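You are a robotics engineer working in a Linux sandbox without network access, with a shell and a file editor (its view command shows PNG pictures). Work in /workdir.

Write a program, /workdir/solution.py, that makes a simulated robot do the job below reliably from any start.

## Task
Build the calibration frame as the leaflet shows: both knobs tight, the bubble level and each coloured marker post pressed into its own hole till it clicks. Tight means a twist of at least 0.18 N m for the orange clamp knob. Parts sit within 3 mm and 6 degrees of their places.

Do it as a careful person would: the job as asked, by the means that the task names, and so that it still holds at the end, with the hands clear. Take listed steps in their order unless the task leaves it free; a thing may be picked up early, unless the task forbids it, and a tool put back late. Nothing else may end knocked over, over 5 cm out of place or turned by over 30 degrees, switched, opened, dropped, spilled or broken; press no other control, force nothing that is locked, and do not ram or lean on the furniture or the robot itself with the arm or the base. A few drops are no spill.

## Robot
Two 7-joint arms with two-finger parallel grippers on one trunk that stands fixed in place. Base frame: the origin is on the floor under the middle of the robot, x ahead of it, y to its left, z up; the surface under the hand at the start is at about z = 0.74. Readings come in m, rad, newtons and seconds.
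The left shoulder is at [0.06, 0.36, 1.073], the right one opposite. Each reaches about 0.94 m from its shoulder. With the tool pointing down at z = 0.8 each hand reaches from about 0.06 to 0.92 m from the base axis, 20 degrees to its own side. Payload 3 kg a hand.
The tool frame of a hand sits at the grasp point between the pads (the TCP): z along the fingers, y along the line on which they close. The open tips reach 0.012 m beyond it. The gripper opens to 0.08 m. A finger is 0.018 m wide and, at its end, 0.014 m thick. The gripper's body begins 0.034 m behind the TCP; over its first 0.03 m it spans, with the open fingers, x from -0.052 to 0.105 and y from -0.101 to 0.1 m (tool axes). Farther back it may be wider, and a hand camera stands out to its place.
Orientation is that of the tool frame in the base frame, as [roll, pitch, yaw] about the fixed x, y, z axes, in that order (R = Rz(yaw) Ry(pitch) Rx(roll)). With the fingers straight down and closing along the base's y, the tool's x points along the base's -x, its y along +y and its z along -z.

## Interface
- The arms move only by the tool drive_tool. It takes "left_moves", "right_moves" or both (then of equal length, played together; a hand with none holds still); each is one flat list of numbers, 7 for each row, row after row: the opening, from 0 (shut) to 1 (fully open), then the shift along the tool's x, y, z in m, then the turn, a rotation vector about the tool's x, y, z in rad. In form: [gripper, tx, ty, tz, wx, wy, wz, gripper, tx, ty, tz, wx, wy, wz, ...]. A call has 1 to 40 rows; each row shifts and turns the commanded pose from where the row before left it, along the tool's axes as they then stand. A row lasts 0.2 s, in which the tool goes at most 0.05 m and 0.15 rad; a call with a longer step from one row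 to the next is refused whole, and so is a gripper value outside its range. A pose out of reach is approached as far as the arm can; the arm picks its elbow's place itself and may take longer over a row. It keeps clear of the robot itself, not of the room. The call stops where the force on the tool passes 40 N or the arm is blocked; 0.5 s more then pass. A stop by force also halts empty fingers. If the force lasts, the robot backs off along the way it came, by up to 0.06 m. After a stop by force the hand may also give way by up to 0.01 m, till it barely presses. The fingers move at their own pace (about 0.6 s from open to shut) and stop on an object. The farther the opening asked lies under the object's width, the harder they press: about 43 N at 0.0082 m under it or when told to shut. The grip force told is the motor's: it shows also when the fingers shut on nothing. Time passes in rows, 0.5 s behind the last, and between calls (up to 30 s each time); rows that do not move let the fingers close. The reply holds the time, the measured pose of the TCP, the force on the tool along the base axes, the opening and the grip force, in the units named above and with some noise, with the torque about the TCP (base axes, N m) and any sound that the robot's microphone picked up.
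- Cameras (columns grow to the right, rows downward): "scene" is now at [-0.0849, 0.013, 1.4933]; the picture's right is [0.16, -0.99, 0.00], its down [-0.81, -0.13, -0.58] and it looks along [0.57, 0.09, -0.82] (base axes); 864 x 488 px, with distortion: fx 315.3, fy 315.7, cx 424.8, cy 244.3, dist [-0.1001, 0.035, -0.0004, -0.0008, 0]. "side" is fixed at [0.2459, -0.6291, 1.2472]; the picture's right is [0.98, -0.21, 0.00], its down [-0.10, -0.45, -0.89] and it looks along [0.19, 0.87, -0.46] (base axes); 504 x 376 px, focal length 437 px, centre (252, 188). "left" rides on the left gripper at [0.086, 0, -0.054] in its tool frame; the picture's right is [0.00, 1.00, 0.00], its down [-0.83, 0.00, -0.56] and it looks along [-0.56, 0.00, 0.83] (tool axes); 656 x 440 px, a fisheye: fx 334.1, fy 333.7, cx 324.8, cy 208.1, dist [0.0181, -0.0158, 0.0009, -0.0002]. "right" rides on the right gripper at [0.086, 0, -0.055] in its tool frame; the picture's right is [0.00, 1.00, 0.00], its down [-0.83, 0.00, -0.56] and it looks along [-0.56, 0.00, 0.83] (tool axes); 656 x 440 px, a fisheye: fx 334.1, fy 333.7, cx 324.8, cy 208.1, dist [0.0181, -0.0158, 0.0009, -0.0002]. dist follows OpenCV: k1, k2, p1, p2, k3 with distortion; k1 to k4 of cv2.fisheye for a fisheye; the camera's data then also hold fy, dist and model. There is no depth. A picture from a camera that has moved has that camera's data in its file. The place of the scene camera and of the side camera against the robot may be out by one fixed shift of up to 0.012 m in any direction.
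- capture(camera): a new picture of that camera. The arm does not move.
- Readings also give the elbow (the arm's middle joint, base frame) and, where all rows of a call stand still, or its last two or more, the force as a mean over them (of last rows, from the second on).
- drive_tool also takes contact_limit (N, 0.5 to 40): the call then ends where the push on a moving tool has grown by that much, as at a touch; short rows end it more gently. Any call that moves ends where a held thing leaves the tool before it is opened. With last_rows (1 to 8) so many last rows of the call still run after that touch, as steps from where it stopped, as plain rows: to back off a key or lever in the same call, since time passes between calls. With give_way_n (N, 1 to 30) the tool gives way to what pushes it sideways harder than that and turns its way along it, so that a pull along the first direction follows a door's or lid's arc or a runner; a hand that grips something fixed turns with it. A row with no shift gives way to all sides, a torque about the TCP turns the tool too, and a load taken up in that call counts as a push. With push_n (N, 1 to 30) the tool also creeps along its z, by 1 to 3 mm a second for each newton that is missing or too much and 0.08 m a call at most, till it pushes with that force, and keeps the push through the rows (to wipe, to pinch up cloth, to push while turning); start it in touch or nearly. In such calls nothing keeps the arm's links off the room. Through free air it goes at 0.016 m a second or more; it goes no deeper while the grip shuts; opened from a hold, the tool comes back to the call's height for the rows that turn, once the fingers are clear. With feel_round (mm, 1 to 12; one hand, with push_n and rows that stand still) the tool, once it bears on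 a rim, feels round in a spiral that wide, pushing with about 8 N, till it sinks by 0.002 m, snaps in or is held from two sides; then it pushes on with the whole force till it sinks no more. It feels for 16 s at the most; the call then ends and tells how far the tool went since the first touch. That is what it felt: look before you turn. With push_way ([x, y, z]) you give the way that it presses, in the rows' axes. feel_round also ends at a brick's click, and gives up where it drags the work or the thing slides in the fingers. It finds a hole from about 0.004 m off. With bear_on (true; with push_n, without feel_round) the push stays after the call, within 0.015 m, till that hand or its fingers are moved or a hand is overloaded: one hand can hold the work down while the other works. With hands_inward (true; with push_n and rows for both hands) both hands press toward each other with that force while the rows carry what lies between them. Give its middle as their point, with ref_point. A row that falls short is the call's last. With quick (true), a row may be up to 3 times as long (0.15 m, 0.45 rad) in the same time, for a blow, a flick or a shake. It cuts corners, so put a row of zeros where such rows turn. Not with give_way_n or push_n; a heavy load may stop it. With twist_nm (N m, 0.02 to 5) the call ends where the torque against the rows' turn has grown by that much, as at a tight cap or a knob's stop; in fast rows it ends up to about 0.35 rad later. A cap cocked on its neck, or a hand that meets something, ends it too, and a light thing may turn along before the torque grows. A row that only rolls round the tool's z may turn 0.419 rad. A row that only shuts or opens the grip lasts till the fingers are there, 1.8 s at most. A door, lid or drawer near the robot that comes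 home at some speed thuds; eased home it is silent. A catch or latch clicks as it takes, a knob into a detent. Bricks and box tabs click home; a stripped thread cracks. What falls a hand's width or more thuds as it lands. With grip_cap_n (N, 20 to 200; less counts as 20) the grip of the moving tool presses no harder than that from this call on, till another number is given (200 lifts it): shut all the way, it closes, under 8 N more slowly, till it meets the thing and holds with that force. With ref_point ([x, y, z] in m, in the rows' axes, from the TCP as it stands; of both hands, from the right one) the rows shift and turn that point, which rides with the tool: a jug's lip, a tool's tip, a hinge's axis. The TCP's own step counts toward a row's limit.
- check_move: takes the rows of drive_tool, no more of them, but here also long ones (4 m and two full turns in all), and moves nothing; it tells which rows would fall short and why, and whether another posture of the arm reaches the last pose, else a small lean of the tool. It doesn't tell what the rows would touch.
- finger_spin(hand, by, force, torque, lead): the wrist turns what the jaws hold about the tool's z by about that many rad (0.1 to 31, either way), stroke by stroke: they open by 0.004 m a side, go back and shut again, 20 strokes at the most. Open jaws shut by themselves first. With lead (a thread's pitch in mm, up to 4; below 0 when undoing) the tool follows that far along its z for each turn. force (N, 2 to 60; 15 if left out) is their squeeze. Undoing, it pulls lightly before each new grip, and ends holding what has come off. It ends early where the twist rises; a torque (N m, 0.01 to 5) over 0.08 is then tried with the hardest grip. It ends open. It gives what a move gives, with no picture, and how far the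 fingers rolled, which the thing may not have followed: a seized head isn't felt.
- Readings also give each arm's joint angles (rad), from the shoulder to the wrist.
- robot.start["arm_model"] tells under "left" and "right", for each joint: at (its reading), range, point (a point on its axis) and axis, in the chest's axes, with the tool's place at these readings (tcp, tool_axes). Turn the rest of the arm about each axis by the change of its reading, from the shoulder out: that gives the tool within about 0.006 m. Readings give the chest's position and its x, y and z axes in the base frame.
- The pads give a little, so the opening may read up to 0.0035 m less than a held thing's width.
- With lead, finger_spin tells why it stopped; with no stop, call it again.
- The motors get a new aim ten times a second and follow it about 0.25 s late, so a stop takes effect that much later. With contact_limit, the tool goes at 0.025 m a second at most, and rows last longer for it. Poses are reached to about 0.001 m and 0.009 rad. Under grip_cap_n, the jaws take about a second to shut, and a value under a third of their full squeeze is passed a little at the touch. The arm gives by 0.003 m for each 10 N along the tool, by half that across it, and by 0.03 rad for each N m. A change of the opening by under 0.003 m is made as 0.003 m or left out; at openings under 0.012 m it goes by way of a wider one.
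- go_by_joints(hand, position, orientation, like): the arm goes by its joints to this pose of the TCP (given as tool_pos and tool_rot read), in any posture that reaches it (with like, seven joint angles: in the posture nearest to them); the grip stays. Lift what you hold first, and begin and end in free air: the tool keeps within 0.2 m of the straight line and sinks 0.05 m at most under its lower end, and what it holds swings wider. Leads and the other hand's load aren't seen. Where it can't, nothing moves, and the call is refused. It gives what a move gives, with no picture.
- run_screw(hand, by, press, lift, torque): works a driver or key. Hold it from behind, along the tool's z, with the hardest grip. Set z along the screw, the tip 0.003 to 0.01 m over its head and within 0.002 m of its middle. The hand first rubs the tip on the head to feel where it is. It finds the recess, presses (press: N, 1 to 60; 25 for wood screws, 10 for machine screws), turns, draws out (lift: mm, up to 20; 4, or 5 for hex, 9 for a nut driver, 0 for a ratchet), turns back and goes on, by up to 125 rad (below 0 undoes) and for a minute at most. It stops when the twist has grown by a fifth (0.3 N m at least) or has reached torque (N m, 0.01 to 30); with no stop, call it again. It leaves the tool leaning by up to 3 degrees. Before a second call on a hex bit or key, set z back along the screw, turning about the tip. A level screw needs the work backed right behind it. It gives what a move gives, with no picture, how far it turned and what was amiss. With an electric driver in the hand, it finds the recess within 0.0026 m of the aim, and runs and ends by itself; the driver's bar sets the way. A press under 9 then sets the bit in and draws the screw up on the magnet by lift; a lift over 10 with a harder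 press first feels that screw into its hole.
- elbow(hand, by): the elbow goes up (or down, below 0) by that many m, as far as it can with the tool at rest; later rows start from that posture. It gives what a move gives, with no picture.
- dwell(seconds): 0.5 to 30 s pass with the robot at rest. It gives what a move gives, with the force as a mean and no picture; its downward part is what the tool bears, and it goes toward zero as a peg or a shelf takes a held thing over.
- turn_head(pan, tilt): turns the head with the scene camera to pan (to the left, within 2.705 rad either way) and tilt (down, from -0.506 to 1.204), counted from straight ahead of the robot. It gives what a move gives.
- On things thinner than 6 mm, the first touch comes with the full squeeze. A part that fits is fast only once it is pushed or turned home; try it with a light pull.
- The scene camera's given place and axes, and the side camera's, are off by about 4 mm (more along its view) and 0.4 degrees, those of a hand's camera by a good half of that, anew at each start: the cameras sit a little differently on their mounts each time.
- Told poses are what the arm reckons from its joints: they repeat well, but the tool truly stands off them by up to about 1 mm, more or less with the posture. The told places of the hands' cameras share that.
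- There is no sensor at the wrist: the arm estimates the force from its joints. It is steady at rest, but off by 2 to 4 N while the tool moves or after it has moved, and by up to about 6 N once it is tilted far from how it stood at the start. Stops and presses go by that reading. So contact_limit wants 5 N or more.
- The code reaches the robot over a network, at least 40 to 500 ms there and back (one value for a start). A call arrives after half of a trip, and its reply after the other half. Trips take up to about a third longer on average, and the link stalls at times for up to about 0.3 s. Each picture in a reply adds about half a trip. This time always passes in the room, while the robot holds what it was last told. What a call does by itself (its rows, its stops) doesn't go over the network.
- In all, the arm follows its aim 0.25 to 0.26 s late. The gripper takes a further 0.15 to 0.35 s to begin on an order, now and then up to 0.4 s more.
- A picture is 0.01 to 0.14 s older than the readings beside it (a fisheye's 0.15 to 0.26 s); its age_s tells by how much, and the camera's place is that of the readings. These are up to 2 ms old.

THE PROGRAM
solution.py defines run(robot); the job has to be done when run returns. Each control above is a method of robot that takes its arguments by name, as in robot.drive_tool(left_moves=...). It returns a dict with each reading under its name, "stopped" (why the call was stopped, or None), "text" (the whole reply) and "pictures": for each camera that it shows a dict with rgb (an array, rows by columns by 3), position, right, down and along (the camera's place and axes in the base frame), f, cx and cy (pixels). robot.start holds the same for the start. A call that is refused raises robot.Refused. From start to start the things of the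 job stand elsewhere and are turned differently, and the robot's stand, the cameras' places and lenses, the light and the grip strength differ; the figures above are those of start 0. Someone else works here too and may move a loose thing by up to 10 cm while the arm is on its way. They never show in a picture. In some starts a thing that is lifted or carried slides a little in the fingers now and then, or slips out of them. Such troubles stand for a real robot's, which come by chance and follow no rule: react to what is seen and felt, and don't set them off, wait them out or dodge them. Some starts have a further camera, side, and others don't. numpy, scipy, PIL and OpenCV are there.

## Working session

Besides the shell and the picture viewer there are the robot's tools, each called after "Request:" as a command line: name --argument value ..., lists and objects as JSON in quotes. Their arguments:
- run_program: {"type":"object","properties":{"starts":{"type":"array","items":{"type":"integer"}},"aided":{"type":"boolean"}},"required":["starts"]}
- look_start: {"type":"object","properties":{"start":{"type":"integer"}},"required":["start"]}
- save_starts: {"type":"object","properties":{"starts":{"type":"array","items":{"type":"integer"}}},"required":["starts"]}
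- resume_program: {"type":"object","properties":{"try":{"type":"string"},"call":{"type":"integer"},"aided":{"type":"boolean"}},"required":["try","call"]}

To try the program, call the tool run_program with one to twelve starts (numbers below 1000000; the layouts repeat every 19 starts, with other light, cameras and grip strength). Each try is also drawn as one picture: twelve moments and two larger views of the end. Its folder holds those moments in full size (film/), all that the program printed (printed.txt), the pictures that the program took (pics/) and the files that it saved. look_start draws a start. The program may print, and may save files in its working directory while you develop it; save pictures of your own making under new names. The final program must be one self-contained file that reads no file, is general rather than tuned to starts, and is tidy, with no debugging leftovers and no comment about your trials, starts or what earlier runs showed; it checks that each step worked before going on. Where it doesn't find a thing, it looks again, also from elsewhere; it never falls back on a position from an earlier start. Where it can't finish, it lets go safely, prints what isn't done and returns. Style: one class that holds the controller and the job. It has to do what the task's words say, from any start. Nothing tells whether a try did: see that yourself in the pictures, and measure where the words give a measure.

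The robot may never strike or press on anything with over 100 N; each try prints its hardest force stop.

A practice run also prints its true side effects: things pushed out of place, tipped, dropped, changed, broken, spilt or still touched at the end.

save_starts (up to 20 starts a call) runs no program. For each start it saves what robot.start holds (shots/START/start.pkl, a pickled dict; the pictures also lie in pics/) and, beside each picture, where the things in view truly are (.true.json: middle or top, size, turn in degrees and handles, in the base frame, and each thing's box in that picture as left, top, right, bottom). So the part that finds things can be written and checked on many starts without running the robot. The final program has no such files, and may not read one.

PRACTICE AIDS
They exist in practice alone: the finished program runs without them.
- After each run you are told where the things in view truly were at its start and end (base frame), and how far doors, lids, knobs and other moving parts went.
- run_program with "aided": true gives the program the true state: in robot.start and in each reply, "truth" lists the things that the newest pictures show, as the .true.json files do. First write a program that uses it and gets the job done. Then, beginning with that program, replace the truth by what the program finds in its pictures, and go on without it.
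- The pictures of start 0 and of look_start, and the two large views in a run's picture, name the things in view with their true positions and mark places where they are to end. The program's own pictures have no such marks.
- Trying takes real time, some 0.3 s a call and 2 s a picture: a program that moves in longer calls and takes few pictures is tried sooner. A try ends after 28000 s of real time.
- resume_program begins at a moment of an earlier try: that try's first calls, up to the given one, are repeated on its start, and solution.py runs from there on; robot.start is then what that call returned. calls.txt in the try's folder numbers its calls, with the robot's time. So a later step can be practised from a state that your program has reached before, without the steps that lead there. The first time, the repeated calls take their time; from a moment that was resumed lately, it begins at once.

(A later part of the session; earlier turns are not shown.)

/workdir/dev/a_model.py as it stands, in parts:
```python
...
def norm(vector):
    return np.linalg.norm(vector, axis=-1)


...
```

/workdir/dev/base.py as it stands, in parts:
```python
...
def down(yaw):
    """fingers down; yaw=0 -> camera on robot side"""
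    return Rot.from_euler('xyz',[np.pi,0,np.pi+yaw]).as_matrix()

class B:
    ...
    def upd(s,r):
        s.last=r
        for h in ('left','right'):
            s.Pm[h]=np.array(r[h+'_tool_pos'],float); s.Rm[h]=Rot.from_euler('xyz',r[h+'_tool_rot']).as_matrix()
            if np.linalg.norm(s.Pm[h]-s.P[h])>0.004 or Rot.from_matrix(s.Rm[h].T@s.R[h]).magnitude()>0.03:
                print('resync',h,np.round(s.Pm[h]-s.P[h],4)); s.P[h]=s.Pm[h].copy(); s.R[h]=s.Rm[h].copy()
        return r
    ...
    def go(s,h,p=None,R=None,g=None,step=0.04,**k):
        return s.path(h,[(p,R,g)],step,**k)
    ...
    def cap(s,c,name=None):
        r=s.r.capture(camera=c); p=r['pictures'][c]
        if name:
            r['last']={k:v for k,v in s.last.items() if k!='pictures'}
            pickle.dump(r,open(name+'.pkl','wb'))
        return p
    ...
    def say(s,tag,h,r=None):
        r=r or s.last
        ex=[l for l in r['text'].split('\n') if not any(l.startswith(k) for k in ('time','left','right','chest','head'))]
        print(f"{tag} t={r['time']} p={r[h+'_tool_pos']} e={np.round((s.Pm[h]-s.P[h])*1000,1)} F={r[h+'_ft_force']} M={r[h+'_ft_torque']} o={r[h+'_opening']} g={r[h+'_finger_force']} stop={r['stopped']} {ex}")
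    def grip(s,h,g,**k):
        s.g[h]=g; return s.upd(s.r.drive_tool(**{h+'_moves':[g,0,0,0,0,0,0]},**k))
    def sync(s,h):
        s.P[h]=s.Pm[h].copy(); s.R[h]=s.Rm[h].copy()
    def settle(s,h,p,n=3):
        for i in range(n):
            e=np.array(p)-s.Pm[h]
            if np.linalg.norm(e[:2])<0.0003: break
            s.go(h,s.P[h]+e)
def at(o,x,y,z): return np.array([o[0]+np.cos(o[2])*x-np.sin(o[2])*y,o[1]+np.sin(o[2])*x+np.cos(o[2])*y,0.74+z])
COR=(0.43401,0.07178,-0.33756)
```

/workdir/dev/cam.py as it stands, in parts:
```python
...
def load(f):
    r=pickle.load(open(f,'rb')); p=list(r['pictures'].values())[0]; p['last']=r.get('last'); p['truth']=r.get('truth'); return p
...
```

```bash
cd /workdir; cat dev/a_model.py; cat dev/b_vision.py; cat dev/tools.py
```

```text
"""Builds the calibration frame: corner piece, two arms, two knobs, level and five posts."""
from collections import namedtuple
from functools import lru_cache
from types import SimpleNamespace

import cv2
import numpy as np
from scipy.ndimage import gaussian_filter1d
from scipy.spatial.transform import Rotation

TABLE = 0.74
HANDS = ("left", "right")
EX, EY, EZ = np.eye(3)


# ---------------------------------------------------------------- poses

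def pose(place=(0, 0, 0), turn=(0, 0, 0)):
    """A 4 x 4 pose from a place and either a rotation vector or a matrix of axes."""
    out = np.eye(4)
    turn = np.asarray(turn, float)
    out[:3, :3] = turn if turn.ndim == 2 else cv2.Rodrigues(turn)[0]
    out[:3, 3] = place
    return out


def flat(x, y, z, yaw=0.0):
    return pose((x, y, z), (0, 0, yaw))


def inverse(frame):
    return pose(-frame[:3, 3] @ frame[:3, :3], frame[:3, :3].T)


def moved(frame, shift):
    return pose(frame[:3, 3] + shift, frame[:3, :3])


def carry(frame, points):
    return np.asarray(points, float) @ frame[:3, :3].T + frame[:3, 3]


def turn_of(frame):
    return Rotation.from_matrix(frame[:3, :3]).as_rotvec()


def yaw_of(frame):
    return np.arctan2(frame[1, 0], frame[0, 0])


def norm(vector):
    return np.linalg.norm(vector, axis=-1)


def unit(vector):
    return vector / (norm(vector)[..., None] + 1e-12)


# ---------------------------------------------------------------- the kit

Solid = namedtuple("Solid", "kind centre half colour")
Mark = namedtuple("Mark", "colour points along outward")
Shape = namedtuple("Shape", "solids marks rests")


def box(x, y, z, colour=None):
    limits = np.sort([x, y, z], axis=1)
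    return Solid("box", limits.mean(1), np.diff(limits)[:, 0] / 2, colour)


def rod(radius, low, high, colour=None, x=0.0, y=0.0):
    half = np.array([radius, radius, (high - low) / 2])
    return Solid("rod", np.array([x, y, (low + high) / 2]), half, colour)


def ball(radius, z, colour=None):
    return Solid("ball", z * EZ, np.full(3, radius), colour)


def spokes(count, first=0.0, last=2 * np.pi):
    angles = first + (np.arange(count) + 0.5) * (last - first) / count
    return np.stack([np.cos(angles), np.sin(angles), 0 * angles], 1)


def circle(colour, centre, radius, directions, side=1):
    """A level arc with the colour inside it, or outside it if side is -1."""
    return Mark(colour, centre + radius * directions, np.cross(EZ, directions), side * directions)


def line(colour, start, end, outward):
    start, end = np.array(start, float), np.array(end, float)
    count = int(np.clip(norm(end - start) / 0.003, 3, 30))
    points = start + np.linspace(0.06, 0.94, count)[:, None] * (end - start)
    return Mark(colour, points, np.tile(unit(end - start), (count, 1)), np.tile(outward, (count, 1)))


def outline(colour, corners, z):
    corners = np.array([(x, y, z) for x, y in corners])
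    return [line(colour, a, b, np.cross(unit(b - a), EZ))
            for a, b in zip(corners, np.roll(corners, -1, 0))]


PLATE, BAR_TOP, STUD_TOP, SOCKET_TOP = 0.014, 0.026, 0.037, 0.022
DOWEL, STUD, BAR_START, BAR_HALF = 0.037, 0.069, 0.024, 0.013
KNOB_HEIGHT, LEVEL_HEIGHT, RACK_TOP = 0.013, 0.020, 0.014
PIN, COLLAR, BALL = 0.0095, 0.026, 0.0095
ARMS = {"long": (0.245, 0.0), "short": (0.175, np.pi / 2)}
KNOBS = ("first knob", "second knob")
POSTS = {"red": ("short", 0.158, 0.093), "green": ("short", 0.118, 0.058),
         "blue": ("long", 0.228, 0.106), "yellow": ("long", 0.175, 0.070),
         "white": ("long", 0.125, 0.081)}
RACK_HOLES = 0.048 * np.arange(-2, 3)
LEAFLETS = ("leaflet", "other leaflet")
LEAFLET_LEAN = 0.61
UPRIGHT = np.eye(4)


def corner_shape():
    edge = [(-0.025, -0.025), (0.086, -0.025), (0.086, 0.025), (0.05, 0.025),
            (0.025, 0.05), (0.025, 0.086), (-0.025, 0.086)]
    solids = [box((-0.025, 0.086), (-0.025, 0.025), (0, PLATE), "grey"),
              box((-0.025, 0.025), (0.025, 0.086), (0, PLATE), "grey"),
              box((0.025, 0.0375), (0.025, 0.0375), (0, PLATE), "grey"),
              rod(0.0185, PLATE, SOCKET_TOP)]
    for x, y in np.eye(2):
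        solids += [rod(0.003, PLATE, SOCKET_TOP, None, x * DOWEL, y * DOWEL),
                   rod(0.003, PLATE, STUD_TOP, None, x * STUD, y * STUD)]
    return Shape(solids, outline("grey", edge, PLATE), [UPRIGHT])


def arm_shape(name):
    end = ARMS[name][0]
    wide = (-BAR_HALF, BAR_HALF)
    solids = [box((BAR_START, end), wide, (PLATE, BAR_TOP), "black"),
              box((0.089, 0.101), wide, (0, PLATE)), box((end - 0.013, end - 0.001), wide, (0, PLATE))]
    marks = []
    for arm, x, _ in POSTS.values():
        if arm == name:
            centre = np.array([x, 0, BAR_TOP])
            ends = np.vstack([spokes(8, -0.8, 0.8), -spokes(8, -0.8, 0.8)])
            marks += [circle("bright", centre, 0.0084, spokes(28), -1), circle("bright", centre, 0.0107, ends)]
    sides = [pose((0, 0, BAR_HALF), (roll, 0, 0)) for roll in (-np.pi / 2, np.pi / 2)]
    return Shape(solids, marks, [UPRIGHT] + sides)


def post_shape(name):
    length = POSTS[name][2]
    colour = "grey" if name == "white" else name
    solids = [rod(0.0073, PIN, COLLAR, colour), rod(0.004, COLLAR, length - 2 * BALL + 0.001, colour),
              ball(BALL, length - BALL, "grey"), rod(0.0028, 0, PIN)]
    slope = (BALL - 0.0073) / (length - BALL - PIN)
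    return Shape(solids, [], [pose((0, 0, 0.0073 - slope * PIN), (0, np.pi / 2 - slope, 0))])


def knob_shape():
    hole = circle("black", KNOB_HEIGHT * EZ, 0.0031, spokes(12))
    return Shape([rod(0.0137, 0, KNOB_HEIGHT, "orange")], [hole], [UPRIGHT])


def level_shape():
    vial = circle("lime", LEVEL_HEIGHT * EZ, 0.0105, spokes(36))
    return Shape([rod(0.013, 0, LEVEL_HEIGHT)], [vial], [UPRIGHT])


def rack_shape():
    return Shape([box((-0.128, 0.128), (-0.019, 0.019), (0, RACK_TOP), "wood")], [], [UPRIGHT])


def leaflet_shape():
    """The sheet stands along z of its own frame and rests leaning back on a foot."""
    solids = [box((0, 0.004), (-0.21, 0.21), (0, 0.33), "grey"),
              box((0.004, 0.14), (-0.21, 0.21), (0, 0.1))]
    marks = [line("grey", (0, y, 0), (0, y + 0.14, 0), -EZ) for y in (-0.21, -0.07, 0.07)]
    marks += [line("grey", (0, y, 0), (0, y, 0.12), np.sign(y) * EY) for y in (-0.21, 0.21)]
    return Shape(solids, marks, [pose(turn=(0, LEAFLET_LEAN, 0))])


SHAPES = {"corner": corner_shape(), "level": level_shape(), "rack": rack_shape(),
          **{name: arm_shape(name) for name in ARMS}, **{name: knob_shape() for name in KNOBS},
          **{name: post_shape(name) for name in POSTS}, **{name: leaflet_shape() for name in LEAFLETS}}


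def seat_of(name):
    """Where a part belongs, in the frame of the corner piece."""
    if name in ARMS:
        return flat(0, 0, 0, ARMS[name][1])
    if name in POSTS:
        return seat_of(POSTS[name][0]) @ pose((POSTS[name][1], 0, BAR_TOP - PIN))
    if name in KNOBS:
        return seat_of(list(ARMS)[KNOBS.index(name)]) @ pose((STUD, 0, BAR_TOP))
    return pose(PLATE * EZ if name == "level" else 0)


def gripper_solids(opening):
    """Fingers, palm, camera and wrist in the tool frame."""
    solids = [box((-0.021, 0.021), (-0.104, 0.104), (-0.05, -0.034)),
              box((-0.031, 0.031), (-0.104, 0.104), (-0.125, -0.05)),
              box((-0.053, -0.02), (-0.019, 0.019), (-0.083, -0.043)),
              box((-0.047, 0.047), (-0.09, 0.09), (-0.165, -0.105)),
              rod(0.055, -0.3, -0.165)]
    for side in (-1, 1):
        gap = side * opening / 2
        solids += [box((-0.009, 0.009), (gap, gap + side * 0.014), (-0.005, 0.012)),
                   box((-0.01, 0.01), (gap + side * 0.008, gap + side * 0.021), (-0.015, -0.005)),
                   box((-0.011, 0.011), (gap + side * 0.011, gap + side * 0.027), (-0.034, -0.015))]
    return solids + [box((0.07, 0.112), (-0.017, 0.017), (-0.082, -0.046)),
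                     box((0.025, 0.08), (-0.006, 0.006), (-0.098, -0.066))]


def span(solid, eye, rays, grow=0.0):
    """Where the rays from the eye enter and leave the solid; they miss it if not near < far."""
    start, half = eye - solid.centre, solid.half + grow
    rays = np.where(np.abs(rays) < 1e-9, 1e-9, rays)
    low, high = (-half - start) / rays, (half - start) / rays
    near, far = np.minimum(low, high).max(-1), np.maximum(low, high).min(-1)
    axes = {"box": 0, "rod": 2, "ball": 3}[solid.kind]
    if axes:
        rays, start = rays[..., :axes], start[:axes]
        a, b = (rays * rays).sum(-1), rays @ start
        root = np.sqrt(np.maximum(b * b - a * (start @ start - half[0] ** 2), 0))
        near, far = np.maximum(near, (-b - root) / a), np.minimum(far, (-b + root) / a)
    return near, far


def hidden(points, eye, blockers, grow=0.0015):
    """Which points lie behind one of the (pose, solids) blockers as seen from the eye."""
    out = np.zeros(points.shape[:-1], bool)
    for frame, solids in blockers:
        start, rays = carry(inverse(frame), eye), (points - eye) @ frame[:3, :3]
        for solid in solids:
            near, far = span(solid, start, rays, grow)
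            out |= (near < far) & (near < 1) & (near > 0)
    return out


def distance(solid, points):
    """Signed distance of points from the solid."""
    offset = np.abs(points - solid.centre)
    if solid.kind == "ball":
        return norm(offset) - solid.half[0]
    if solid.kind == "rod":
        offset = np.stack([norm(offset[..., :2]), offset[..., 2]], -1) - solid.half[1:]
    else:
        offset = offset - solid.half
    return norm(np.maximum(offset, 0)) + np.minimum(offset.max(-1), 0)


def skin(solid, pitch, grow=0.0):
    """Points on the surface of the solid and their normals."""
    half = solid.half + grow
    steps = [np.linspace(-h, h, int(2 * h / pitch) + 2) for h in half]
    points = np.stack(np.meshgrid(*steps, indexing="ij"), -1).reshape(-1, 3)
    rim = np.isclose(np.abs(points), half)
    points, normals = points[rim.any(1)], (rim * np.sign(points))[rim.any(1)]
    axes = {"box": 0, "rod": 2, "ball": 3}[solid.kind]
    if axes:
        outward = unit(points[:, :axes])
        points[:, :axes] = outward * np.abs(points[:, :axes]).max(1, keepdims=True)
        normals[:, :axes] = outward * np.abs(normals[:, :axes]).max(1, keepdims=True)
    return points + solid.centre, unit(normals)


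@lru_cache(None)
def cloud(name):
    pitch = 0.025 if name in LEAFLETS else 0.006
    return np.vstack([skin(solid, pitch)[0] for solid in SHAPES[name].solids])


# ---------------------------------------------------------------- pictures

def project(view, points):
    """Pixels of base-frame points in a fisheye view."""
    local = (points - view.eye[:3, 3]) @ view.eye[:3, :3]
    radius = norm(local[..., :2]) + 1e-12
    angle = np.arctan2(radius, local[..., 2])
    bent = angle * np.polyval(view.lens, angle * angle)
    return local[..., :2] * (bent / radius)[..., None] * view.focal + view.middle


def drop(view, pixels, z):
    """Where the rays through these pixels meet the level z."""
    offset = (pixels - view.middle) / view.focal
    bent = angle = norm(offset) + 1e-12
    for _ in range(4):
        angle = bent / np.polyval(view.lens, angle * angle)
    rays = np.concatenate([offset * (np.sin(angle) / bent)[..., None], np.cos(angle)[..., None]], -1)
    rays = rays @ view.eye[:3, :3].T
    return view.eye[:3, 3] + rays * ((z - view.eye[2, 3]) / np.minimum(rays[..., 2], -0.02))[..., None]


def sample(image, pixels, how=cv2.INTER_LINEAR):
    grid = pixels.astype(np.float32).reshape(-1, pixels.shape[-2], 2)
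    return cv2.remap(image, grid, None, how).reshape(pixels.shape[:-1])


def free_pixels(view, blockers):
    """1 where the view reaches the table past the blockers, else 0."""
    rows, columns = view.size
    pixels = np.stack(np.meshgrid(np.arange(0, columns, 4), np.arange(0, rows, 4)), -1) + 1.5
    points = drop(view, pixels, TABLE)
    free = ~hidden(points, view.eye[:3, 3], blockers, 0.002) & (norm(pixels - view.middle) < 1.02 * view.focal[0])
    free &= points[..., 2] < TABLE + 0.001
    return cv2.resize(free.astype(np.float32), (columns, rows), interpolation=cv2.INTER_NEAREST)


def ramp(value, low, high):
    return np.clip((value - low) / (high - low), 0, 1)


def make_view(picture, mount, fix, opening):
    """A hand camera's picture with its geometry and its colours relative to the table top."""
    told = pose(picture["position"], np.stack([picture[k] for k in ("right", "down", "along")], 1))
    view = SimpleNamespace(told=told, eye=told @ fix, tool=told @ inverse(mount), size=picture["rgb"].shape[:2],
                           focal=np.array([picture["f"], picture["fy"]]), lens=[*picture["dist"][::-1], 1.0],
                           middle=np.array([picture["cx"], picture["cy"]]))
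    view.hand = (view.tool, gripper_solids(opening)[:-2])
    view.free = free_pixels(view, [view.hand])
    light = cv2.GaussianBlur((picture["rgb"].astype(np.float32) / 255) ** 2.2, (0, 0), 0.7)
    light /= table_colour(light[::4, ::4][view.free[::4, ::4] > 0])
    level = light.mean(-1)
    red, green, blue = np.moveaxis((light + 0.02) / (3 * level[..., None] + 0.06), -1, 0)
    view.edges = {"bright": light.max(-1), "black": -level, "grey": 2 * (blue - red), "red": 2 * (red - green),
                  "orange": 2 * (red - blue), "wood": 2 * (red - blue), "green": 3 * (green - red),
                  "yellow": 2 - 6 * blue, "blue": 2 * (blue - red), "lime": 2 * (green - blue)}
    view.shares = (level, red, green, blue)
    return view


def table_colour(pixels):
    """The commonest colour among the brighter pixels."""
    pixels = pixels[pixels.mean(1) > 0.25 * np.percentile(pixels.mean(1), 90)] + 1e-4
    tint = np.log(pixels[:, ::2] / pixels[:, 1:2])
    middle = np.median(tint, 0)
    for reach in (0.25, 0.15, 0.1):
        gaps = norm(tint - middle)
        near = gaps <= max(reach, gaps.min())
        middle = np.median(tint[near], 0)
    return np.median(pixels[near], 0)


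# ---------------------------------------------------------------- fitting a part's edges

def silhouette(solid, eye):
    """The outline of one solid as seen from the eye, all in the frame of its part."""
    sight, half = eye - solid.centre, solid.half
    if solid.kind == "ball":
        axis, slant = unit(sight), half[0] / norm(sight)
        across = unit(np.cross(axis, np.eye(3)[np.abs(axis).argmin()]))
        ring = spokes(36) @ np.stack([across, np.cross(axis, across), axis])
        outward = ring * np.sqrt(1 - slant ** 2) + axis * slant
        return [Mark(solid.colour, solid.centre + half[0] * outward, np.cross(axis, ring), outward)]
    marks = []
    if solid.kind == "rod":
        facing = np.arctan2(sight[1], sight[0])
        wide = np.arccos(min(half[0] / (norm(sight[:2]) + 1e-9), 1))
        for end in (-1, 1):
            limits = (wide, 2 * np.pi - wide) if end * sight[2] > half[2] else (-wide, wide)
            ring = spokes(int(np.ptp(limits) * 5), *np.add(limits, facing))
            rim = circle(solid.colour, solid.centre + end * half[2] * EZ, half[0], ring)
            marks.append(rim._replace(outward=unit(ring + end * EZ)))
            if wide > 0.3:
                outward = spokes(1, facing + end * wide, facing + end * wide)[0]
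                middle = solid.centre + half[0] * outward
                marks.append(line(solid.colour, middle - half[2] * EZ, middle + half[2] * EZ, outward))
        return marks
    for axis in range(3):
        others = [k for k in range(3) if k != axis]
        for signs in ((1, 1), (1, -1), (-1, 1), (-1, -1)):
            if (sight[others] * signs > half[others]).sum() == 1:
                outward = np.zeros(3)
                outward[others] = signs
                middle, reach = solid.centre + outward * half, np.eye(3)[axis] * half
                marks.append(line(solid.colour, middle - reach, middle + reach, unit(outward)))
    return marks


def visible_edges(name, eye):
    """The marks and outlines of a part that its own body neither hides nor backs."""
    shape, marks = SHAPES[name], []
    for mark in shape.marks:
        if name in LEAFLETS or eye[2] > mark.points[0, 2]:
            above = [s for s in shape.solids if s.centre[2] > mark.points[0, 2] and name == "corner"]
            marks.append((mark, ~hidden(mark.points, eye, [(UPRIGHT, above)])))
    for solid in shape.solids if name != "corner" and name not in LEAFLETS else []:
        for mark in silhouette(solid, eye) if solid.colour else []:
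            spans = [span(s, eye, mark.points - eye, 0.0008) for s in shape.solids if s is not solid]
            marks.append((mark, np.all([near >= far for near, far in spans] + [mark.points[:, 0] < 1], 0)))
    return [Mark(mark.colour, *(part[keep] for part in mark[1:])) for mark, keep in marks if keep.any()]


def find_edges(view, name, frame, reach, blockers):
    """Pairs each visible edge point of the part with the strongest step across it in the picture."""
    found = []
    steps = np.arange(-reach - 2, reach + 2.01, 0.5)
    for mark in visible_edges(name, carry(inverse(frame), view.eye[:3, 3])):
        points = carry(frame, mark.points)
        pixels = project(view, points)
        along = unit(project(view, carry(frame, mark.points + 1e-4 * mark.along)) - pixels)
        normals = along[:, ::-1] * (1, -1)
        outward = project(view, carry(frame, mark.points + 1e-4 * mark.outward)) - pixels
        normals *= np.sign((normals * outward).sum(1, keepdims=True))
        seen = (pixels > 4).all(1) & (pixels < np.array(view.size[::-1]) - 5).all(1)
        seen &= norm(pixels - view.middle) < 1.02 * view.focal[0]
        seen &= ~hidden(points, view.eye[:3, 3], [view.hand] + blockers)
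        profile = sample(view.edges[mark.colour], pixels[:, None] + steps[:, None] * normals[:, None], cv2.INTER_CUBIC)
        slope = -2 * gaussian_filter1d(profile, 1.5, axis=1, order=1)[:, 3:-3]
        best = (slope * (1 - 0.4 * (steps[3:-3] / reach) ** 2))[:, 1:-1].argmax(1) + 1
        before, top, after = (slope[np.arange(len(best)), best + k] for k in (-1, 0, 1))
        offset = steps[3:-3][best] + np.clip(0.25 * (before - after) / np.minimum(before - 2 * top + after, -1e-9), -1, 1)
        weight = ramp(top, 0.008, 0.05 if mark.colour == "grey" else 0.1) * (1.0 if mark.colour != "grey" else 0.7)
        kind = np.full(len(best), list(view.edges).index(mark.colour))
        found.append([part[seen] for part in (mark.points, pixels + offset[:, None] * normals, normals, weight, kind)])
    return [np.concatenate(column) for column in zip(*found)] if found else None


def solve(residuals, spread, noise):
    """Robust Gauss-Newton from zero, with a prior of the given spread on each unknown."""
    values = np.zeros(len(spread))
    errors, weights = residuals(values)
    slopes = np.stack([(residuals(1e-5 * step)[0] - errors) / 1e-5 for step in np.eye(len(spread))], 1)
    return values, errors, weights, slopes


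def fit(views, name, start, slack, reaches=(6, 3, 2), blockers=(), centre=None):
    """Refines a part's pose on its edges.

    slack holds how far the part may be from start: three shifts along and three turns about the
    base axes, or a 6 x 6 covariance. Returns the pose, the share of the visible edge that was
    found where it should be, the number of visible edge points and the covariance.
    """
    centre = carry(start, cloud(name).mean(0)) if centre is None else centre
    slack = np.diag(np.square(slack)) if np.ndim(slack) == 1 else slack
    state, count = np.zeros(6), len(views[0].edges)
    prior = np.diag(np.r_[np.zeros(6), np.full(count, 1 / 0.4 ** 2)])
    prior[:6, :6] = np.linalg.inv(slack)

    def placed(values):
        return pose(centre + values[:3], values[3:6]) @ pose(-centre) @ start

    def gaps(values):
        frame = placed(values)
        return np.concatenate([((project(view, carry(frame, points)) - pixels) * normals).sum(1)
                               for view, (points, pixels, normals, _, _) in pairs])

    for reach in reaches:
        pairs = [(view, find_edges(view, name, placed(state), reach, list(blockers))) for view in views]
        pairs = [(view, edges) for view, edges in pairs if edges is not None]
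        if sum(len(edges[0]) for _, edges in pairs) < 10:
            return SimpleNamespace(pose=start, quality=0.0, count=0, spread=slack)
        strength, kinds = (np.concatenate([edges[k] for _, edges in pairs]) for k in (3, 4))
        base = gaps(state)
        slopes = np.stack([(gaps(state + 1e-5 * step) - base) / 1e-5 for step in np.eye(6)], 1)
        base, slopes = base - slopes @ state, np.hstack([slopes, np.eye(count)[kinds]])
        values = np.r_[state, np.zeros(count)]
        for scale in np.geomspace(reach, max(0.5, reach / 6), 6):
            weights = strength / (1 + ((base + slopes @ values) / scale) ** 2)
            normal = (slopes.T * weights) @ slopes + prior
            values = np.linalg.solve(normal, -(slopes.T * weights) @ base)
        state = values[:6]
    good = (np.abs(base + slopes @ values) < 1.0) & (strength > 0.15)
    return SimpleNamespace(pose=placed(state), quality=good.mean(), count=len(good), errors=base + slopes @ values,
                           bias=values[6:], pairs=pairs, spread=np.linalg.inv(normal)[:6, :6])
import glob,pickle,sys
src=''.join(open('/workdir/dev/'+f).read() for f in sorted(__import__('os').listdir('/workdir/dev')) if f[1]=='_' and f[0] in 'abcd' and f.endswith('.py'))
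exec(src)
np.set_printoptions(precision=4,suppress=True,linewidth=200)
def mount_of(start,h):
    p=start['pictures'][h]; told=pose(p['position'],np.stack([p[k] for k in ('right','down','along')],1))
    return inverse(pose(start[h+'_tool_pos'],Rotation.from_euler('xyz',start[h+'_tool_rot']).as_matrix()))@told
def lv(f,mount,fix=np.eye(4)):
    r=pickle.load(open(f,'rb')); h,p=list(r['pictures'].items())[0]
    v=make_view(p,mount,fix,r['last'][h+'_opening']); v.rgb=p['rgb']; v.truth=r.get('truth'); return v
def gam(im,g=0.6): return (255*(im/255.)**g).astype('uint8')
def sheet(ims,n,f):
    ims=list(ims)
    while len(ims)%n: ims.append(ims[0]*0)
    cv2.imwrite('/workdir/pics/'+f+'.png',np.vstack([np.hstack(ims[i:i+n]) for i in range(0,len(ims),n)])[:,:,::-1])
def draw(v,items,k=2,blockers=[]):
    im=cv2.resize(gam(v.rgb),None,fx=k,fy=k,interpolation=cv2.INTER_CUBIC)
    for name,T in items:
        e=find_edges(v,name,T,2,[(t,SHAPES[n].solids) for n,t in items if n!=name]+blockers)
        if e is None: continue
        for u,w in zip(project(v,carry(T,e[0])),e[3]):
            cv2.circle(im,tuple(int(round(x)) for x in (u+0.5)*k-0.5),1,(255,0,255) if w>0.15 else (0,255,255),-1)
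    return np.ascontiguousarray(im[::-1,::-1])
def show(T): return np.round(np.r_[T[:3,3]*1000,np.degrees(turn_of(T))],2)
```

```bash
cd /workdir; head -40 truth.txt; cat solution.py | tail -60; cat runs/006_start0/calls.txt | tail -40
```

```text
-- 0
   blue marker post [0.543, -0.18, 0.797] [0.019, 0.019, 0.106] 180.0 0 [0.744, 0.849]
   bubble level [0.559, -0.128, 0.75] [0.026, 0.026, 0.02] 56.0 0 [0.74, 0.76]
   calibration frame leaflet [0.829, 0.103, 0.873] [0.42, 0.193, 0.265] -92.0 0 [0.74, 1.005]
   green marker post [0.333, -0.087, 0.748] [0.019, 0.019, 0.058] 146.0 87 [0.737, 0.76]
   long frame arm [0.497, 0.421, 0.753] [0.221, 0.026, 0.026] -169.0 0 [0.74, 0.766]
   orange clamp knob [0.433, 0.245, 0.746] [0.028, 0.028, 0.013] 123.0 0 [0.74, 0.753]
   orange clamp knob [0.638, -0.062, 0.746] [0.028, 0.028, 0.013] -18.0 0 [0.74, 0.753]
   red marker post [0.447, -0.18, 0.791] [0.019, 0.019, 0.093] 180.0 0 [0.744, 0.837]
   short frame arm [0.581, 0.203, 0.753] [0.151, 0.026, 0.026] 93.0 0 [0.74, 0.766]
   steel corner piece [0.472, 0.091, 0.758] [0.111, 0.111, 0.037] -19.0 0 [0.74, 0.777]
   white marker post [0.591, -0.18, 0.785] [0.019, 0.019, 0.081] 180.0 0 [0.744, 0.825]
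   yellow marker post [0.47, -0.094, 0.748] [0.019, 0.019, 0.07] -140.0 88 [0.738, 0.759]
-- 1
   blue marker post [0.643, -0.28, 0.797] [0.019, 0.019, 0.106] 180.0 0 [0.744, 0.849]
   bubble level [0.729, 0.075, 0.75] [0.026, 0.026, 0.02] 179.0 0 [0.74, 0.76]
   green marker post [0.759, -0.218, 0.748] [0.019, 0.019, 0.058] 33.0 87 [0.737, 0.76]
   long frame arm [0.544, 0.311, 0.753] [0.221, 0.026, 0.026] -160.0 0 [0.74, 0.766]
   orange clamp knob [0.561, -0.159, 0.746] [0.028, 0.028, 0.013] 72.0 0 [0.74, 0.753]
   orange clamp knob [0.71, -0.141, 0.746] [0.028, 0.028, 0.013] 77.0 0 [0.74, 0.753]
   red marker post [0.547, -0.28, 0.791] [0.019, 0.019, 0.093] 180.0 0 [0.744, 0.837]
   short frame arm [0.724, 0.199, 0.753] [0.151, 0.026, 0.026] 72.0 0 [0.74, 0.766]
   steel corner piece [0.536, 0.118, 0.758] [0.111, 0.111, 0.037] 18.0 0 [0.74, 0.777]
   white marker post [0.691, -0.28, 0.785] [0.019, 0.019, 0.081] 180.0 0 [0.744, 0.825]
   yellow marker post [0.737, 0.006, 0.748] [0.019, 0.019, 0.07] 66.0 88 [0.738, 0.759]
-- 2
   battery pack [0.635, -0.6, 0.751] [0.064, 0.034, 0.022] -90.0 0 [0.74, 0.762]
   blue marker post [0.693, -0.28, 0.797] [0.019, 0.019, 0.106] -180.0 0 [0.744, 0.849]
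   bubble level [0.834, -0.157, 0.75] [0.026, 0.026, 0.02] 131.0 0 [0.74, 0.76]
   calibration frame leaflet [0.942, 0.106, 0.873] [0.42, 0.193, 0.265] -89.0 0 [0.74, 1.005]
   green marker post [0.573, -0.38, 0.748] [0.019, 0.019, 0.058] -121.0 87 [0.737, 0.76]
   long frame arm [0.672, 0.282, 0.753] [0.221, 0.026, 0.026] 60.0 0 [0.74, 0.766]
   motor board [0.725, -0.6, 0.749] [0.056, 0.033, 0.018] -90.0 0 [0.74, 0.758]
   orange clamp knob [0.524, 0.234, 0.746] [0.028, 0.028, 0.013] 82.0 0 [0.74, 0.753]
   orange clamp knob [0.786, 0.149, 0.746] [0.028, 0.028, 0.013] -162.0 0 [0.74, 0.753]
   red marker post [0.597, -0.28, 0.791] [0.019, 0.019, 0.093] 180.0 0 [0.744, 0.837]
   short frame arm [0.505, 0.021, 0.753] [0.151, 0.026, 0.026] 100.0 0 [0.74, 0.766]
   steel corner piece [0.632, 0.019, 0.758] [0.111, 0.111, 0.037] -174.0 0 [0.74, 0.777]
   white marker post [0.741, -0.28, 0.785] [0.019, 0.019, 0.081] -180.0 0 [0.744, 0.825]
   white spacer [0.545, -0.63, 0.753] [0.013, 0.013, 0.026] -90.0 0 [0.74, 0.766]
    def path(s,h,way,step=0.04,**k):
        rows=s.rows(h,way,step)
        for i in range(0,len(rows),40):
            r=s.upd(s.r.drive_tool(**{h+'_moves':[float(v) for x in rows[i:i+40] for v in x]},**k))
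            if r['stopped']: print('STOP',r['stopped']); break
        return r
    def cap(s,c,name=None):
        r=s.r.capture(camera=c); p=r['pictures'][c]
        if name:
            r['last']={k:v for k,v in s.last.items() if k!='pictures'}
            pickle.dump(r,open(name+'.pkl','wb'))
        return p
    def view(s,h,target,dist,yaw,tilt,name):
        # camera axis through target; tilt: tool leaned back toward looking straight down
        R=down(yaw)@Rot.from_euler('y',tilt).as_matrix()
        al=R@np.array([-0.56,0,0.83]); al/=np.linalg.norm(al)
        p=np.array(target)-al*dist-R@np.array([0.086,0,-0.054])
        s.go(h,p,R); s.upd(s.r.dwell(seconds=0.5))
        print(name,np.round(p,3),np.round(s.Pm[h]-p,4),np.round(Rot.from_matrix(R.T@s.Rm[h]).as_rotvec(),4))
        return s.cap(h,name)
    def say(s,tag,h,r=None):
        r=r or s.last
        ex=[l for l in r['text'].split('\n') if not any(l.startswith(k) for k in ('time','left','right','chest','head'))]
        print(f"{tag} t={r['time']} p={r[h+'_tool_pos']} e={np.round((s.Pm[h]-s.P[h])*1000,1)} F={r[h+'_ft_force']} M={r[h+'_ft_torque']} o={r[h+'_opening']} g={r[h+'_finger_force']} stop={r['stopped']} {ex}")
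    def grip(s,h,g,**k):
        s.g[h]=g; return s.upd(s.r.drive_tool(**{h+'_moves':[g,0,0,0,0,0,0]},**k))
    def sync(s,h):
        s.P[h]=s.Pm[h].copy(); s.R[h]=s.Rm[h].copy()
    def settle(s,h,p,n=3):
        for i in range(n):
            e=np.array(p)-s.Pm[h]
            if np.linalg.norm(e[:2])<0.0003: break
            s.go(h,s.P[h]+e)
def at(o,x,y,z): return np.array([o[0]+np.cos(o[2])*x-np.sin(o[2])*y,o[1]+np.sin(o[2])*x+np.cos(o[2])*y,0.74+z])
COR=(0.43401,0.07178,-0.33756)
def run(robot):
    b=B(robot); h='left'
    b.go('right',[0.35,-0.45,1.1],down(0))
    LON=(0.49776,0.42074,-2.95419); gx=0.078
    p=at(LON,gx-0.1345,0,0.0272); R=down(LON[2])
    b.go(h,[*p[:2],0.9],R,0.6); b.go(h,p+[0,0,0.03]); b.settle(h,p+[0,0,0.03]); b.go(h,b.P[h]-[0,0,0.03],contact_limit=8); b.say('down',h)
    b.grip(h,0); b.say('grip',h); b.cap(h,'hold0')
    b.go(h,p+[0,0,0.06]); b.say('up',h); b.upd(robot.dwell(seconds=1)); b.say('dwell',h); b.cap(h,'hold1')
    R=down(COR[2]+np.pi-2*np.pi*0) ; R=down(COR[2])
    b.go(h,at(COR,gx,0,0.09),R); 
    for dx,dy in [(0,0),(0.001,0),(0,0.001),(0,-0.0015),(-0.002,0),(0,0.003),(0,0)]:
        q=at(COR,gx+dx,dy,0.0272+0.028)
        b.go(h,q,R); b.settle(h,q); print('---',dx,dy,np.round((b.Pm[h]-q)*1000,1))
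        if (dx,dy)==(0,0): b.cap(h,'over')
        r=b.go(h,b.P[h]-[0,0,0.03],step=0.003,contact_limit=8); b.say('down',h); print(np.round((b.Pm[h]-at(COR,gx,0,0.0272))*1000,1),[t for t in r['truth'] if 'steel' in t['name'] or 'long' in t['name']])
        if r['stopped']: b.sync(h)
        if (dx,dy)!=(0,0) or not hasattr(b,'f'): b.go(h,b.P[h]*[1,1,0]+[0,0,q[2]],step=0.005); b.say('up',h); b.f=1
    b.grip(h,0.6); b.say('open',h); b.go(h,b.P[h]+[0,0,0.08]); b.cap(h,'seated')
    K=np.array([0.433,0.245,0.74+0.0135])
    b.go(h,K+[0,0,0.1],down(0),0.6); b.go(h,K+[0,0,0.02]); b.go(h,K,contact_limit=8); b.say('down',h); b.grip(h,0); b.say('grip',h)
    b.go(h,K+[0,0,0.07]); b.cap(h,'knob0')
    q=at(COR,0.069,0,0.037+0.0135+0.003); b.go(h,q+[0,0,0.02]); b.go(h,q); b.settle(h,q); b.cap(h,'knob1')
    r=b.go(h,b.P[h]-[0,0,0.015],step=0.002,contact_limit=6); b.say('down',h); print(np.round((b.Pm[h]-q)*1000,1)); b.cap(h,'knob2')
    for i in range(4):
        r=b.upd(robot.finger_spin(hand=h,by=31,force=15,torque=0.3,lead=1.0)); b.say('spin',h); print(r['text']); b.sync(h); b.cap(h,f'knob{3+i}')
28 36.7 s drive_tool
29 37.7 s drive_tool
30 38.5 s drive_tool
31 39.2 s drive_tool
32 40.0 s drive_tool
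33 40.8 s drive_tool
34 44.1 s drive_tool
35 45.9 s drive_tool
36 46.7 s drive_tool
37 48.2 s drive_tool
38 49.2 s drive_tool
39 49.9 s drive_tool
40 50.7 s drive_tool
41 51.5 s drive_tool
42 52.3 s drive_tool
43 52.4 s capture
44 54.0 s drive_tool
45 55.2 s drive_tool
46 56.2 s drive_tool
47 56.2 s capture
48 58.1 s drive_tool
49 59.1 s drive_tool
50 60.5 s drive_tool
51 62.4 s drive_tool
52 63.4 s drive_tool
53 63.5 s capture
54 65.5 s drive_tool
55 66.3 s drive_tool
56 67.1 s drive_tool
57 67.2 s capture
58 68.4 s drive_tool
59 68.5 s capture
60 70.6 s finger_spin
61 70.7 s capture
62 72.8 s finger_spin
63 72.9 s capture
64 75.0 s finger_spin
65 75.1 s capture
66 77.3 s finger_spin
67 77.3 s capture
```

View /workdir/start0/pics/000_scene.png

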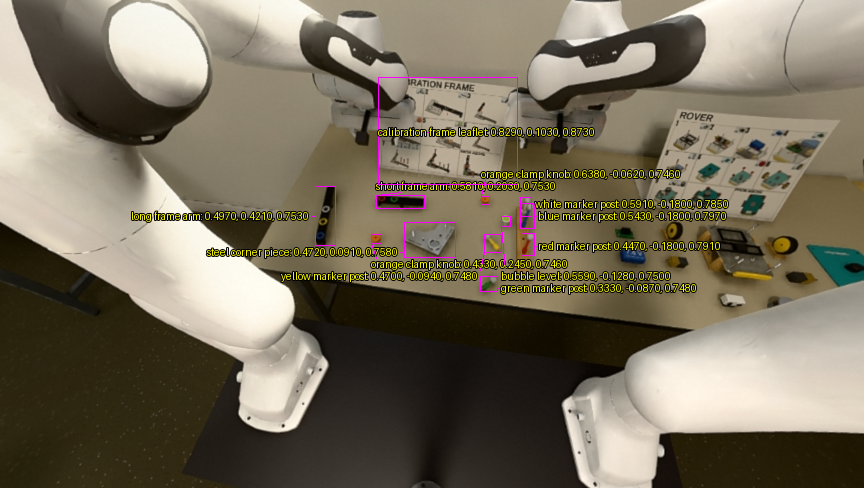

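```bash
cd /workdir; cat >> dev/base.py <<'EOF'

def tr(b,h,key,name=None):
    r=b.r.capture(camera=h)
    if name:
        r['last']={k:v for k,v in b.last.items() if k!='pictures'}
        pickle.dump(r,open(name+'.pkl','wb'))
    return [t for t in r['truth'] if key in t['name']]
def brief(ts): return [(t['name'][:8],t.get('middle') or t.get('top'),t.get('turn'),t.get('tilt')) for t in ts]
EOF
python3 -c "
import pickle
r=pickle.load(open('runs/006_start0/seated.pkl','rb'))
for t in r['truth']: print(t)
"
```

```text
{'name': 'steel corner piece', 'centre': [0.472, 0.091, 0.758], 'size': [0.111, 0.111, 0.037], 'yaw': -19.0, 'tilt': 0, 'foot_top_z': [0.74, 0.777]}
{'name': 'long frame arm', 'centre': [0.566, 0.04, 0.763], 'size': [0.221, 0.026, 0.026], 'yaw': -13.0, 'tilt': 90, 'foot_top_z': [0.74, 0.785]}
{'name': 'short frame arm', 'centre': [0.581, 0.203, 0.753], 'size': [0.151, 0.026, 0.026], 'yaw': 93.0, 'tilt': 0, 'foot_top_z': [0.74, 0.766]}
{'name': 'orange clamp knob', 'centre': [0.638, -0.062, 0.746], 'size': [0.028, 0.028, 0.013], 'yaw': -18.0, 'tilt': 0, 'foot_top_z': [0.74, 0.753]}
{'name': 'orange clamp knob', 'centre': [0.433, 0.245, 0.746], 'size': [0.028, 0.028, 0.013], 'yaw': 123.0, 'tilt': 0, 'foot_top_z': [0.74, 0.753]}
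{'name': 'bubble level', 'centre': [0.559, -0.128, 0.75], 'size': [0.026, 0.026, 0.02], 'yaw': 56.0, 'tilt': 0, 'foot_top_z': [0.74, 0.76]}
{'name': 'yellow marker post', 'centre': [0.47, -0.094, 0.748], 'size': [0.019, 0.019, 0.07], 'yaw': -140.0, 'tilt': 88, 'foot_top_z': [0.738, 0.759]}
{'name': 'red marker post', 'centre': [0.447, -0.18, 0.791], 'size': [0.019, 0.019, 0.093], 'yaw': 180.0, 'tilt': 0, 'foot_top_z': [0.744, 0.837]}
{'name': 'green marker post', 'centre': [0.333, -0.087, 0.748], 'size': [0.019, 0.019, 0.058], 'yaw': 146.0, 'tilt': 87, 'foot_top_z': [0.737, 0.76]}
{'name': 'blue marker post', 'centre': [0.543, -0.18, 0.797], 'size': [0.019, 0.019, 0.106], 'yaw': 180.0, 'tilt': 0, 'foot_top_z': [0.744, 0.849]}
{'name': 'white marker post', 'centre': [0.591, -0.18, 0.785], 'size': [0.019, 0.019, 0.081], 'yaw': 180.0, 'tilt': 0, 'foot_top_z': [0.744, 0.825]}
{'name': 'calibration frame leaflet', 'centre': [0.829, 0.103, 0.873], 'size': [0.42, 0.193, 0.265], 'yaw': -92.0, 'tilt': 0, 'foot_top_z': [0.74, 1.005]}
{'name': 'white spacer', 'centre': [0.395, -0.475, 0.753], 'size': [0.013, 0.013, 0.026], 'yaw': -90.0, 'tilt': 0, 'foot_top_z': [0.74, 0.766]}
{'name': 'white spacer', 'centre': [0.395, -0.53, 0.753], 'size': [0.013, 0.013, 0.026], 'yaw': -90.0, 'tilt': 0, 'foot_top_z': [0.74, 0.766]}
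{'name': 'battery pack', 'centre': [0.485, -0.5, 0.751], 'size': [0.064, 0.034, 0.022], 'yaw': -90.0, 'tilt': 0, 'foot_top_z': [0.74, 0.762]}
{'name': 'gear motor', 'centre': [0.485, -0.623, 0.752], 'size': [0.024, 0.024, 0.062], 'yaw': 90.0, 'tilt': 90, 'foot_top_z': [0.74, 0.764]}
```

```bash
cd /workdir; sed -i "s/def brief.*/def brief(ts): return [(t['name'][:8],t['centre'],t['yaw'],t['tilt']) for t in ts]/" dev/base.py
cat dev/base.py > solution.py; cat >> solution.py <<'EOF'
def feel(b,h,n,w,tag,rows=10,**k):
    r=b.upd(b.r.drive_tool(**{h+'_moves':[b.g[h],0,0,0,0,0,0]*rows},push_n=n,feel_round=w,**k)); b.sync(h); b.say(tag,h); return r
def run(robot):
    b=B(robot); h='left'
    b.go('right',[0.35,-0.45,1.1],down(0))
    for nm,O,mid,gx,rot in [('long',(0.49776,0.42074,-2.95419),0.1345,0.078,0),('short',(0.58157,0.20304,1.63223),0.0995,0.078,np.pi/2)]:
        p=at(O,gx-mid,0,0.0272); R=down(O[2])
        b.go(h,[*p[:2],0.9],R,0.6); b.go(h,p+[0,0,0.03]); b.settle(h,p+[0,0,0.03]); b.go(h,b.P[h]-[0,0,0.03],contact_limit=8)
        b.grip(h,0); b.say('grip',h)
        b.go(h,p+[0,0,0.08])
        C=(COR[0],COR[1],COR[2]+rot); R=down(C[2])
        b.go(h,at(C,gx,0,0.11),R)
        q=at(C,gx,0,0.0272+0.028)
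        b.go(h,q,R); b.settle(h,q); tr(b,h,'',nm+'_over')
        r=b.go(h,b.P[h]-[0,0,0.03],step=0.003,contact_limit=6); b.say('down',h); b.sync(h)
        loc=lambda: np.round(Rot.from_euler('z',-C[2]).apply(b.Pm[h]-at(C,gx,0,0.0272))*1000,1)
        print(loc())
        feel(b,h,12,5,'feel'); print(loc())
        if loc()[2]>2: feel(b,h,12,5,'feel'); print(loc())
        print(brief(tr(b,h,'steel')+tr(b,h,nm,nm+'_in')))
        if loc()[2]>2: return
        b.grip(h,0.6); b.go(h,b.P[h]+[0,0,0.1])
    b.go(h,[0.40,0.245,0.9],down(0)); print(brief(tr(b,h,'knob','k')))
EOF
```

```text
(no output)
```

Request:
run_program --starts '[0]' --aided true

```text
start 0: the program ran to its end; ended at 57 s after 39 calls; force stops 0; side effects: none; picture: runs/007_start0/film.png
truly, at the start (base frame, m): steel corner piece middle [0.472, 0.091, 0.758], turned -19.0 degrees; long frame arm middle [0.497, 0.421, 0.753], turned -169.0 degrees; short frame arm middle [0.581, 0.203, 0.753], turned 93.0 degrees; orange clamp knob middle [0.638, -0.062, 0.746], turned -18.0 degrees; orange clamp knob middle [0.433, 0.245, 0.746], turned 123.0 degrees; bubble level middle [0.559, -0.128, 0.75], turned 56.0 degrees; yellow marker post middle [0.47, -0.094, 0.748], turned -140.0 degrees; red marker post middle [0.447, -0.18, 0.791], turned 180.0 degrees; green marker post middle [0.333, -0.087, 0.748], turned 146.0 degrees; blue marker post middle [0.543, -0.18, 0.797], turned 180.0 degrees; white marker post middle [0.591, -0.18, 0.785], turned 180.0 degrees; calibration frame leaflet middle [0.829, 0.103, 0.873], turned -92.0 degrees
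truly, at the end (base frame, m): steel corner piece middle [0.472, 0.091, 0.758], turned -19.0 degrees; long frame arm middle [0.56, 0.027, 0.753], turned -20.0 degrees; short frame arm middle [0.466, 0.166, 0.753], turned 70.0 degrees; orange clamp knob middle [0.638, -0.062, 0.746], turned -18.0 degrees; orange clamp knob middle [0.433, 0.245, 0.746], turned 123.0 degrees; bubble level middle [0.559, -0.128, 0.75], turned 56.0 degrees; yellow marker post middle [0.47, -0.094, 0.748], turned -140.0 degrees; red marker post middle [0.447, -0.18, 0.791], turned 180.0 degrees; green marker post middle [0.333, -0.087, 0.748], turned 146.0 degrees; blue marker post middle [0.543, -0.18, 0.797], turned 180.0 degrees; white marker post middle [0.591, -0.18, 0.785], turned 180.0 degrees; white spacer middle [0.395, -0.475, 0.753], turned -90.0 degrees; white spacer middle [0.395, -0.53, 0.753], turned -90.0 degrees; battery pack middle [0.485, -0.5, 0.751], turned -90.0 degrees; gear motor middle [0.485, -0.623, 0.752], turned 90.0 degrees; motor board middle [0.575, -0.5, 0.749], turned -90.0 degrees
65, 0.7898] e=[0. 0. 0.] F=[-0.2, 0.2, -2.1] M=[-0.15, 0.15, 0.02] o=0.0255 g=43.2 stop=stopped in row 4 (left hand): the force on the tool changed by as much as was asked; the commanded pose now lies on the row's line, as far along as the tool got ["stopped in row 4 (left hand): the force on the tool changed by as much as was asked; the commanded pose now lies on the row's line, as far along as the tool got"]
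[-0.6  0.4 22.6]
resync left [-0.0024  0.0001 -0.023 ]
feel t=30.3 p=[0.5048, 0.0466, 0.7668] e=[0. 0. 0.] F=[1.2, 0.4, -1.1] M=[0.06, 0.24, -0.07] o=0.0255 g=42.5 stop=stopped in row 10 (left hand): it sank and bears again, or is held from two sides; the commanded pose is now the measured one ['the left tool went since the first touch: [-0.0025, 0.0006, -0.023]', 'stopped in row 10 (left hand): it sank and bears again, or is held from two sides; the commanded pose is now the measured one']
[-2.9 -0.3 -0.4]
[('steel co', [0.472, 0.091, 0.758], -19.0, 0), ('long fra', [0.56, 0.027, 0.753], -20.0, 0)]
grip t=41.4 p=[0.5825, 0.1824, 0.7668] e=[-0.4  0.8 -0.4] F=[0.2, -0.1, 0.3] M=[0.0, -0.11, 0.03] o=0.0255 g=42.8 stop=None []
resync left [-0.001   0.0005  0.0237]
STOP stopped in row 4 (left hand): the force on the tool changed by as much as was asked; the commanded pose now lies on the row's line, as far along as the tool got
down t=48.6 p=[0.4592, 0.1456, 0.7892] e=[0. 0. 0.] F=[-0.5, 1.0, -0.4] M=[-0.09, 0.11, -0.13] o=0.0255 g=43.4 stop=stopped in row 4 (left hand): the force on the tool changed by as much as was asked; the commanded pose now lies on the row's line, as far along as the tool got ["stopped in row 4 (left hand): the force on the tool changed by as much as was asked; the commanded pose now lies on the row's line, as far along as the tool got"]
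[-0.   0.7 22. ]
resync left [-0.0001  0.0002 -0.0226]
feel t=52.0 p=[0.4591, 0.1458, 0.7666] e=[0. 0. 0.] F=[0.8, -0.3, -0.1] M=[-0.09, 0.06, -0.02] o=0.0255 g=43.0 stop=stopped in row 10 (left hand): it sank and bears again, or is held from two sides; the commanded pose is now the measured one ['the left tool went since the first touch: [-0.0005, 0.0002, -0.0225]', 'stopped in row 10 (left hand): it sank and bears again, or is held from two sides; the commanded pose is now the measured one']
[ 0.2  0.8 -0.6]
[('steel co', [0.472, 0.091, 0.758], -19.0, 0), ('short fr', [0.466, 0.166, 0.753], 70.0, 0)]
[('orange c', [0.638, -0.062, 0.746], -18.0, 0), ('orange c', [0.433, 0.245, 0.746], 123.0, 0)]
```

```bash
cd /workdir; cat >> dev/base.py <<'EOF'
def feel(b,h,n,w,tag,rows=10,**k):
    r=b.upd(b.r.drive_tool(**{h+'_moves':[b.g[h],0,0,0,0,0,0]*rows},push_n=n,feel_round=w,**k)); b.sync(h); b.say(tag,h); return r
def near(b,h,key,p):
    return np.array(min((t['centre'] for t in tr(b,h,key)),key=lambda c:np.linalg.norm(np.array(c[:2])-p[:2])))
EOF
python3 - <<'EOF'
s=open('/workdir/dev/base.py').read()
s=s.replace("""stop={r['stopped']} {ex}")""","""{[e.replace('; the commanded pose is now the measured one','').split('; the commanded pose now')[0] for e in ex]}")""").replace("if r['stopped']: print('STOP',r['stopped']); break","if r['stopped']: break").replace("print('resync',h,np.round(s.Pm[h]-s.P[h],4)); ","")
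open('/workdir/dev/base.py','w').write(s)
EOF
cat dev/base.py > solution.py; cat >> solution.py <<'EOF'
def run(robot):
    b=B(robot); h='left'; b.upd(robot.start)
    K=np.array([0.433,0.245,0.7535])
    for i in range(2):
        K[:2]=near(b,h,'knob',K)[:2]; b.go(h,K+[0,0,0.06-0.03*i],down(COR[2]+np.pi/2),0.6)
    print(K); b.settle(h,K+[0,0,0.03]); b.go(h,b.P[h]-[0,0,0.03],contact_limit=8); b.say('down',h); b.grip(h,0); b.say('grip',h)
    b.go(h,K+[0,0,0.07]); b.cap(h,'knob0')
    q=at(COR,0.069,0,0.037+0.0135+0.003); b.go(h,q+[0,0,0.02],down(COR[2])); b.go(h,q); b.settle(h,q); b.cap(h,'knob1')
    loc=lambda: np.round(Rot.from_euler('z',-COR[2]).apply(b.Pm[h]-at(COR,0.069,0,0.026+0.0135))*1000,1)
    r=b.go(h,b.P[h]-[0,0,0.015],step=0.002,contact_limit=6); b.say('down',h); b.sync(h); print(loc())
    feel(b,h,8,4,'feel'); print(loc(),brief(tr(b,h,'knob','knob2')))
    for i in range(3):
        r=b.upd(robot.finger_spin(hand=h,by=31,force=15,torque=0.3,lead=1.0)); b.say('spin',h); b.sync(h); print(loc(),brief(tr(b,h,'knob',f'knob{3+i}')+tr(b,h,'steel')))
EOF
```

```text
(no output)
```

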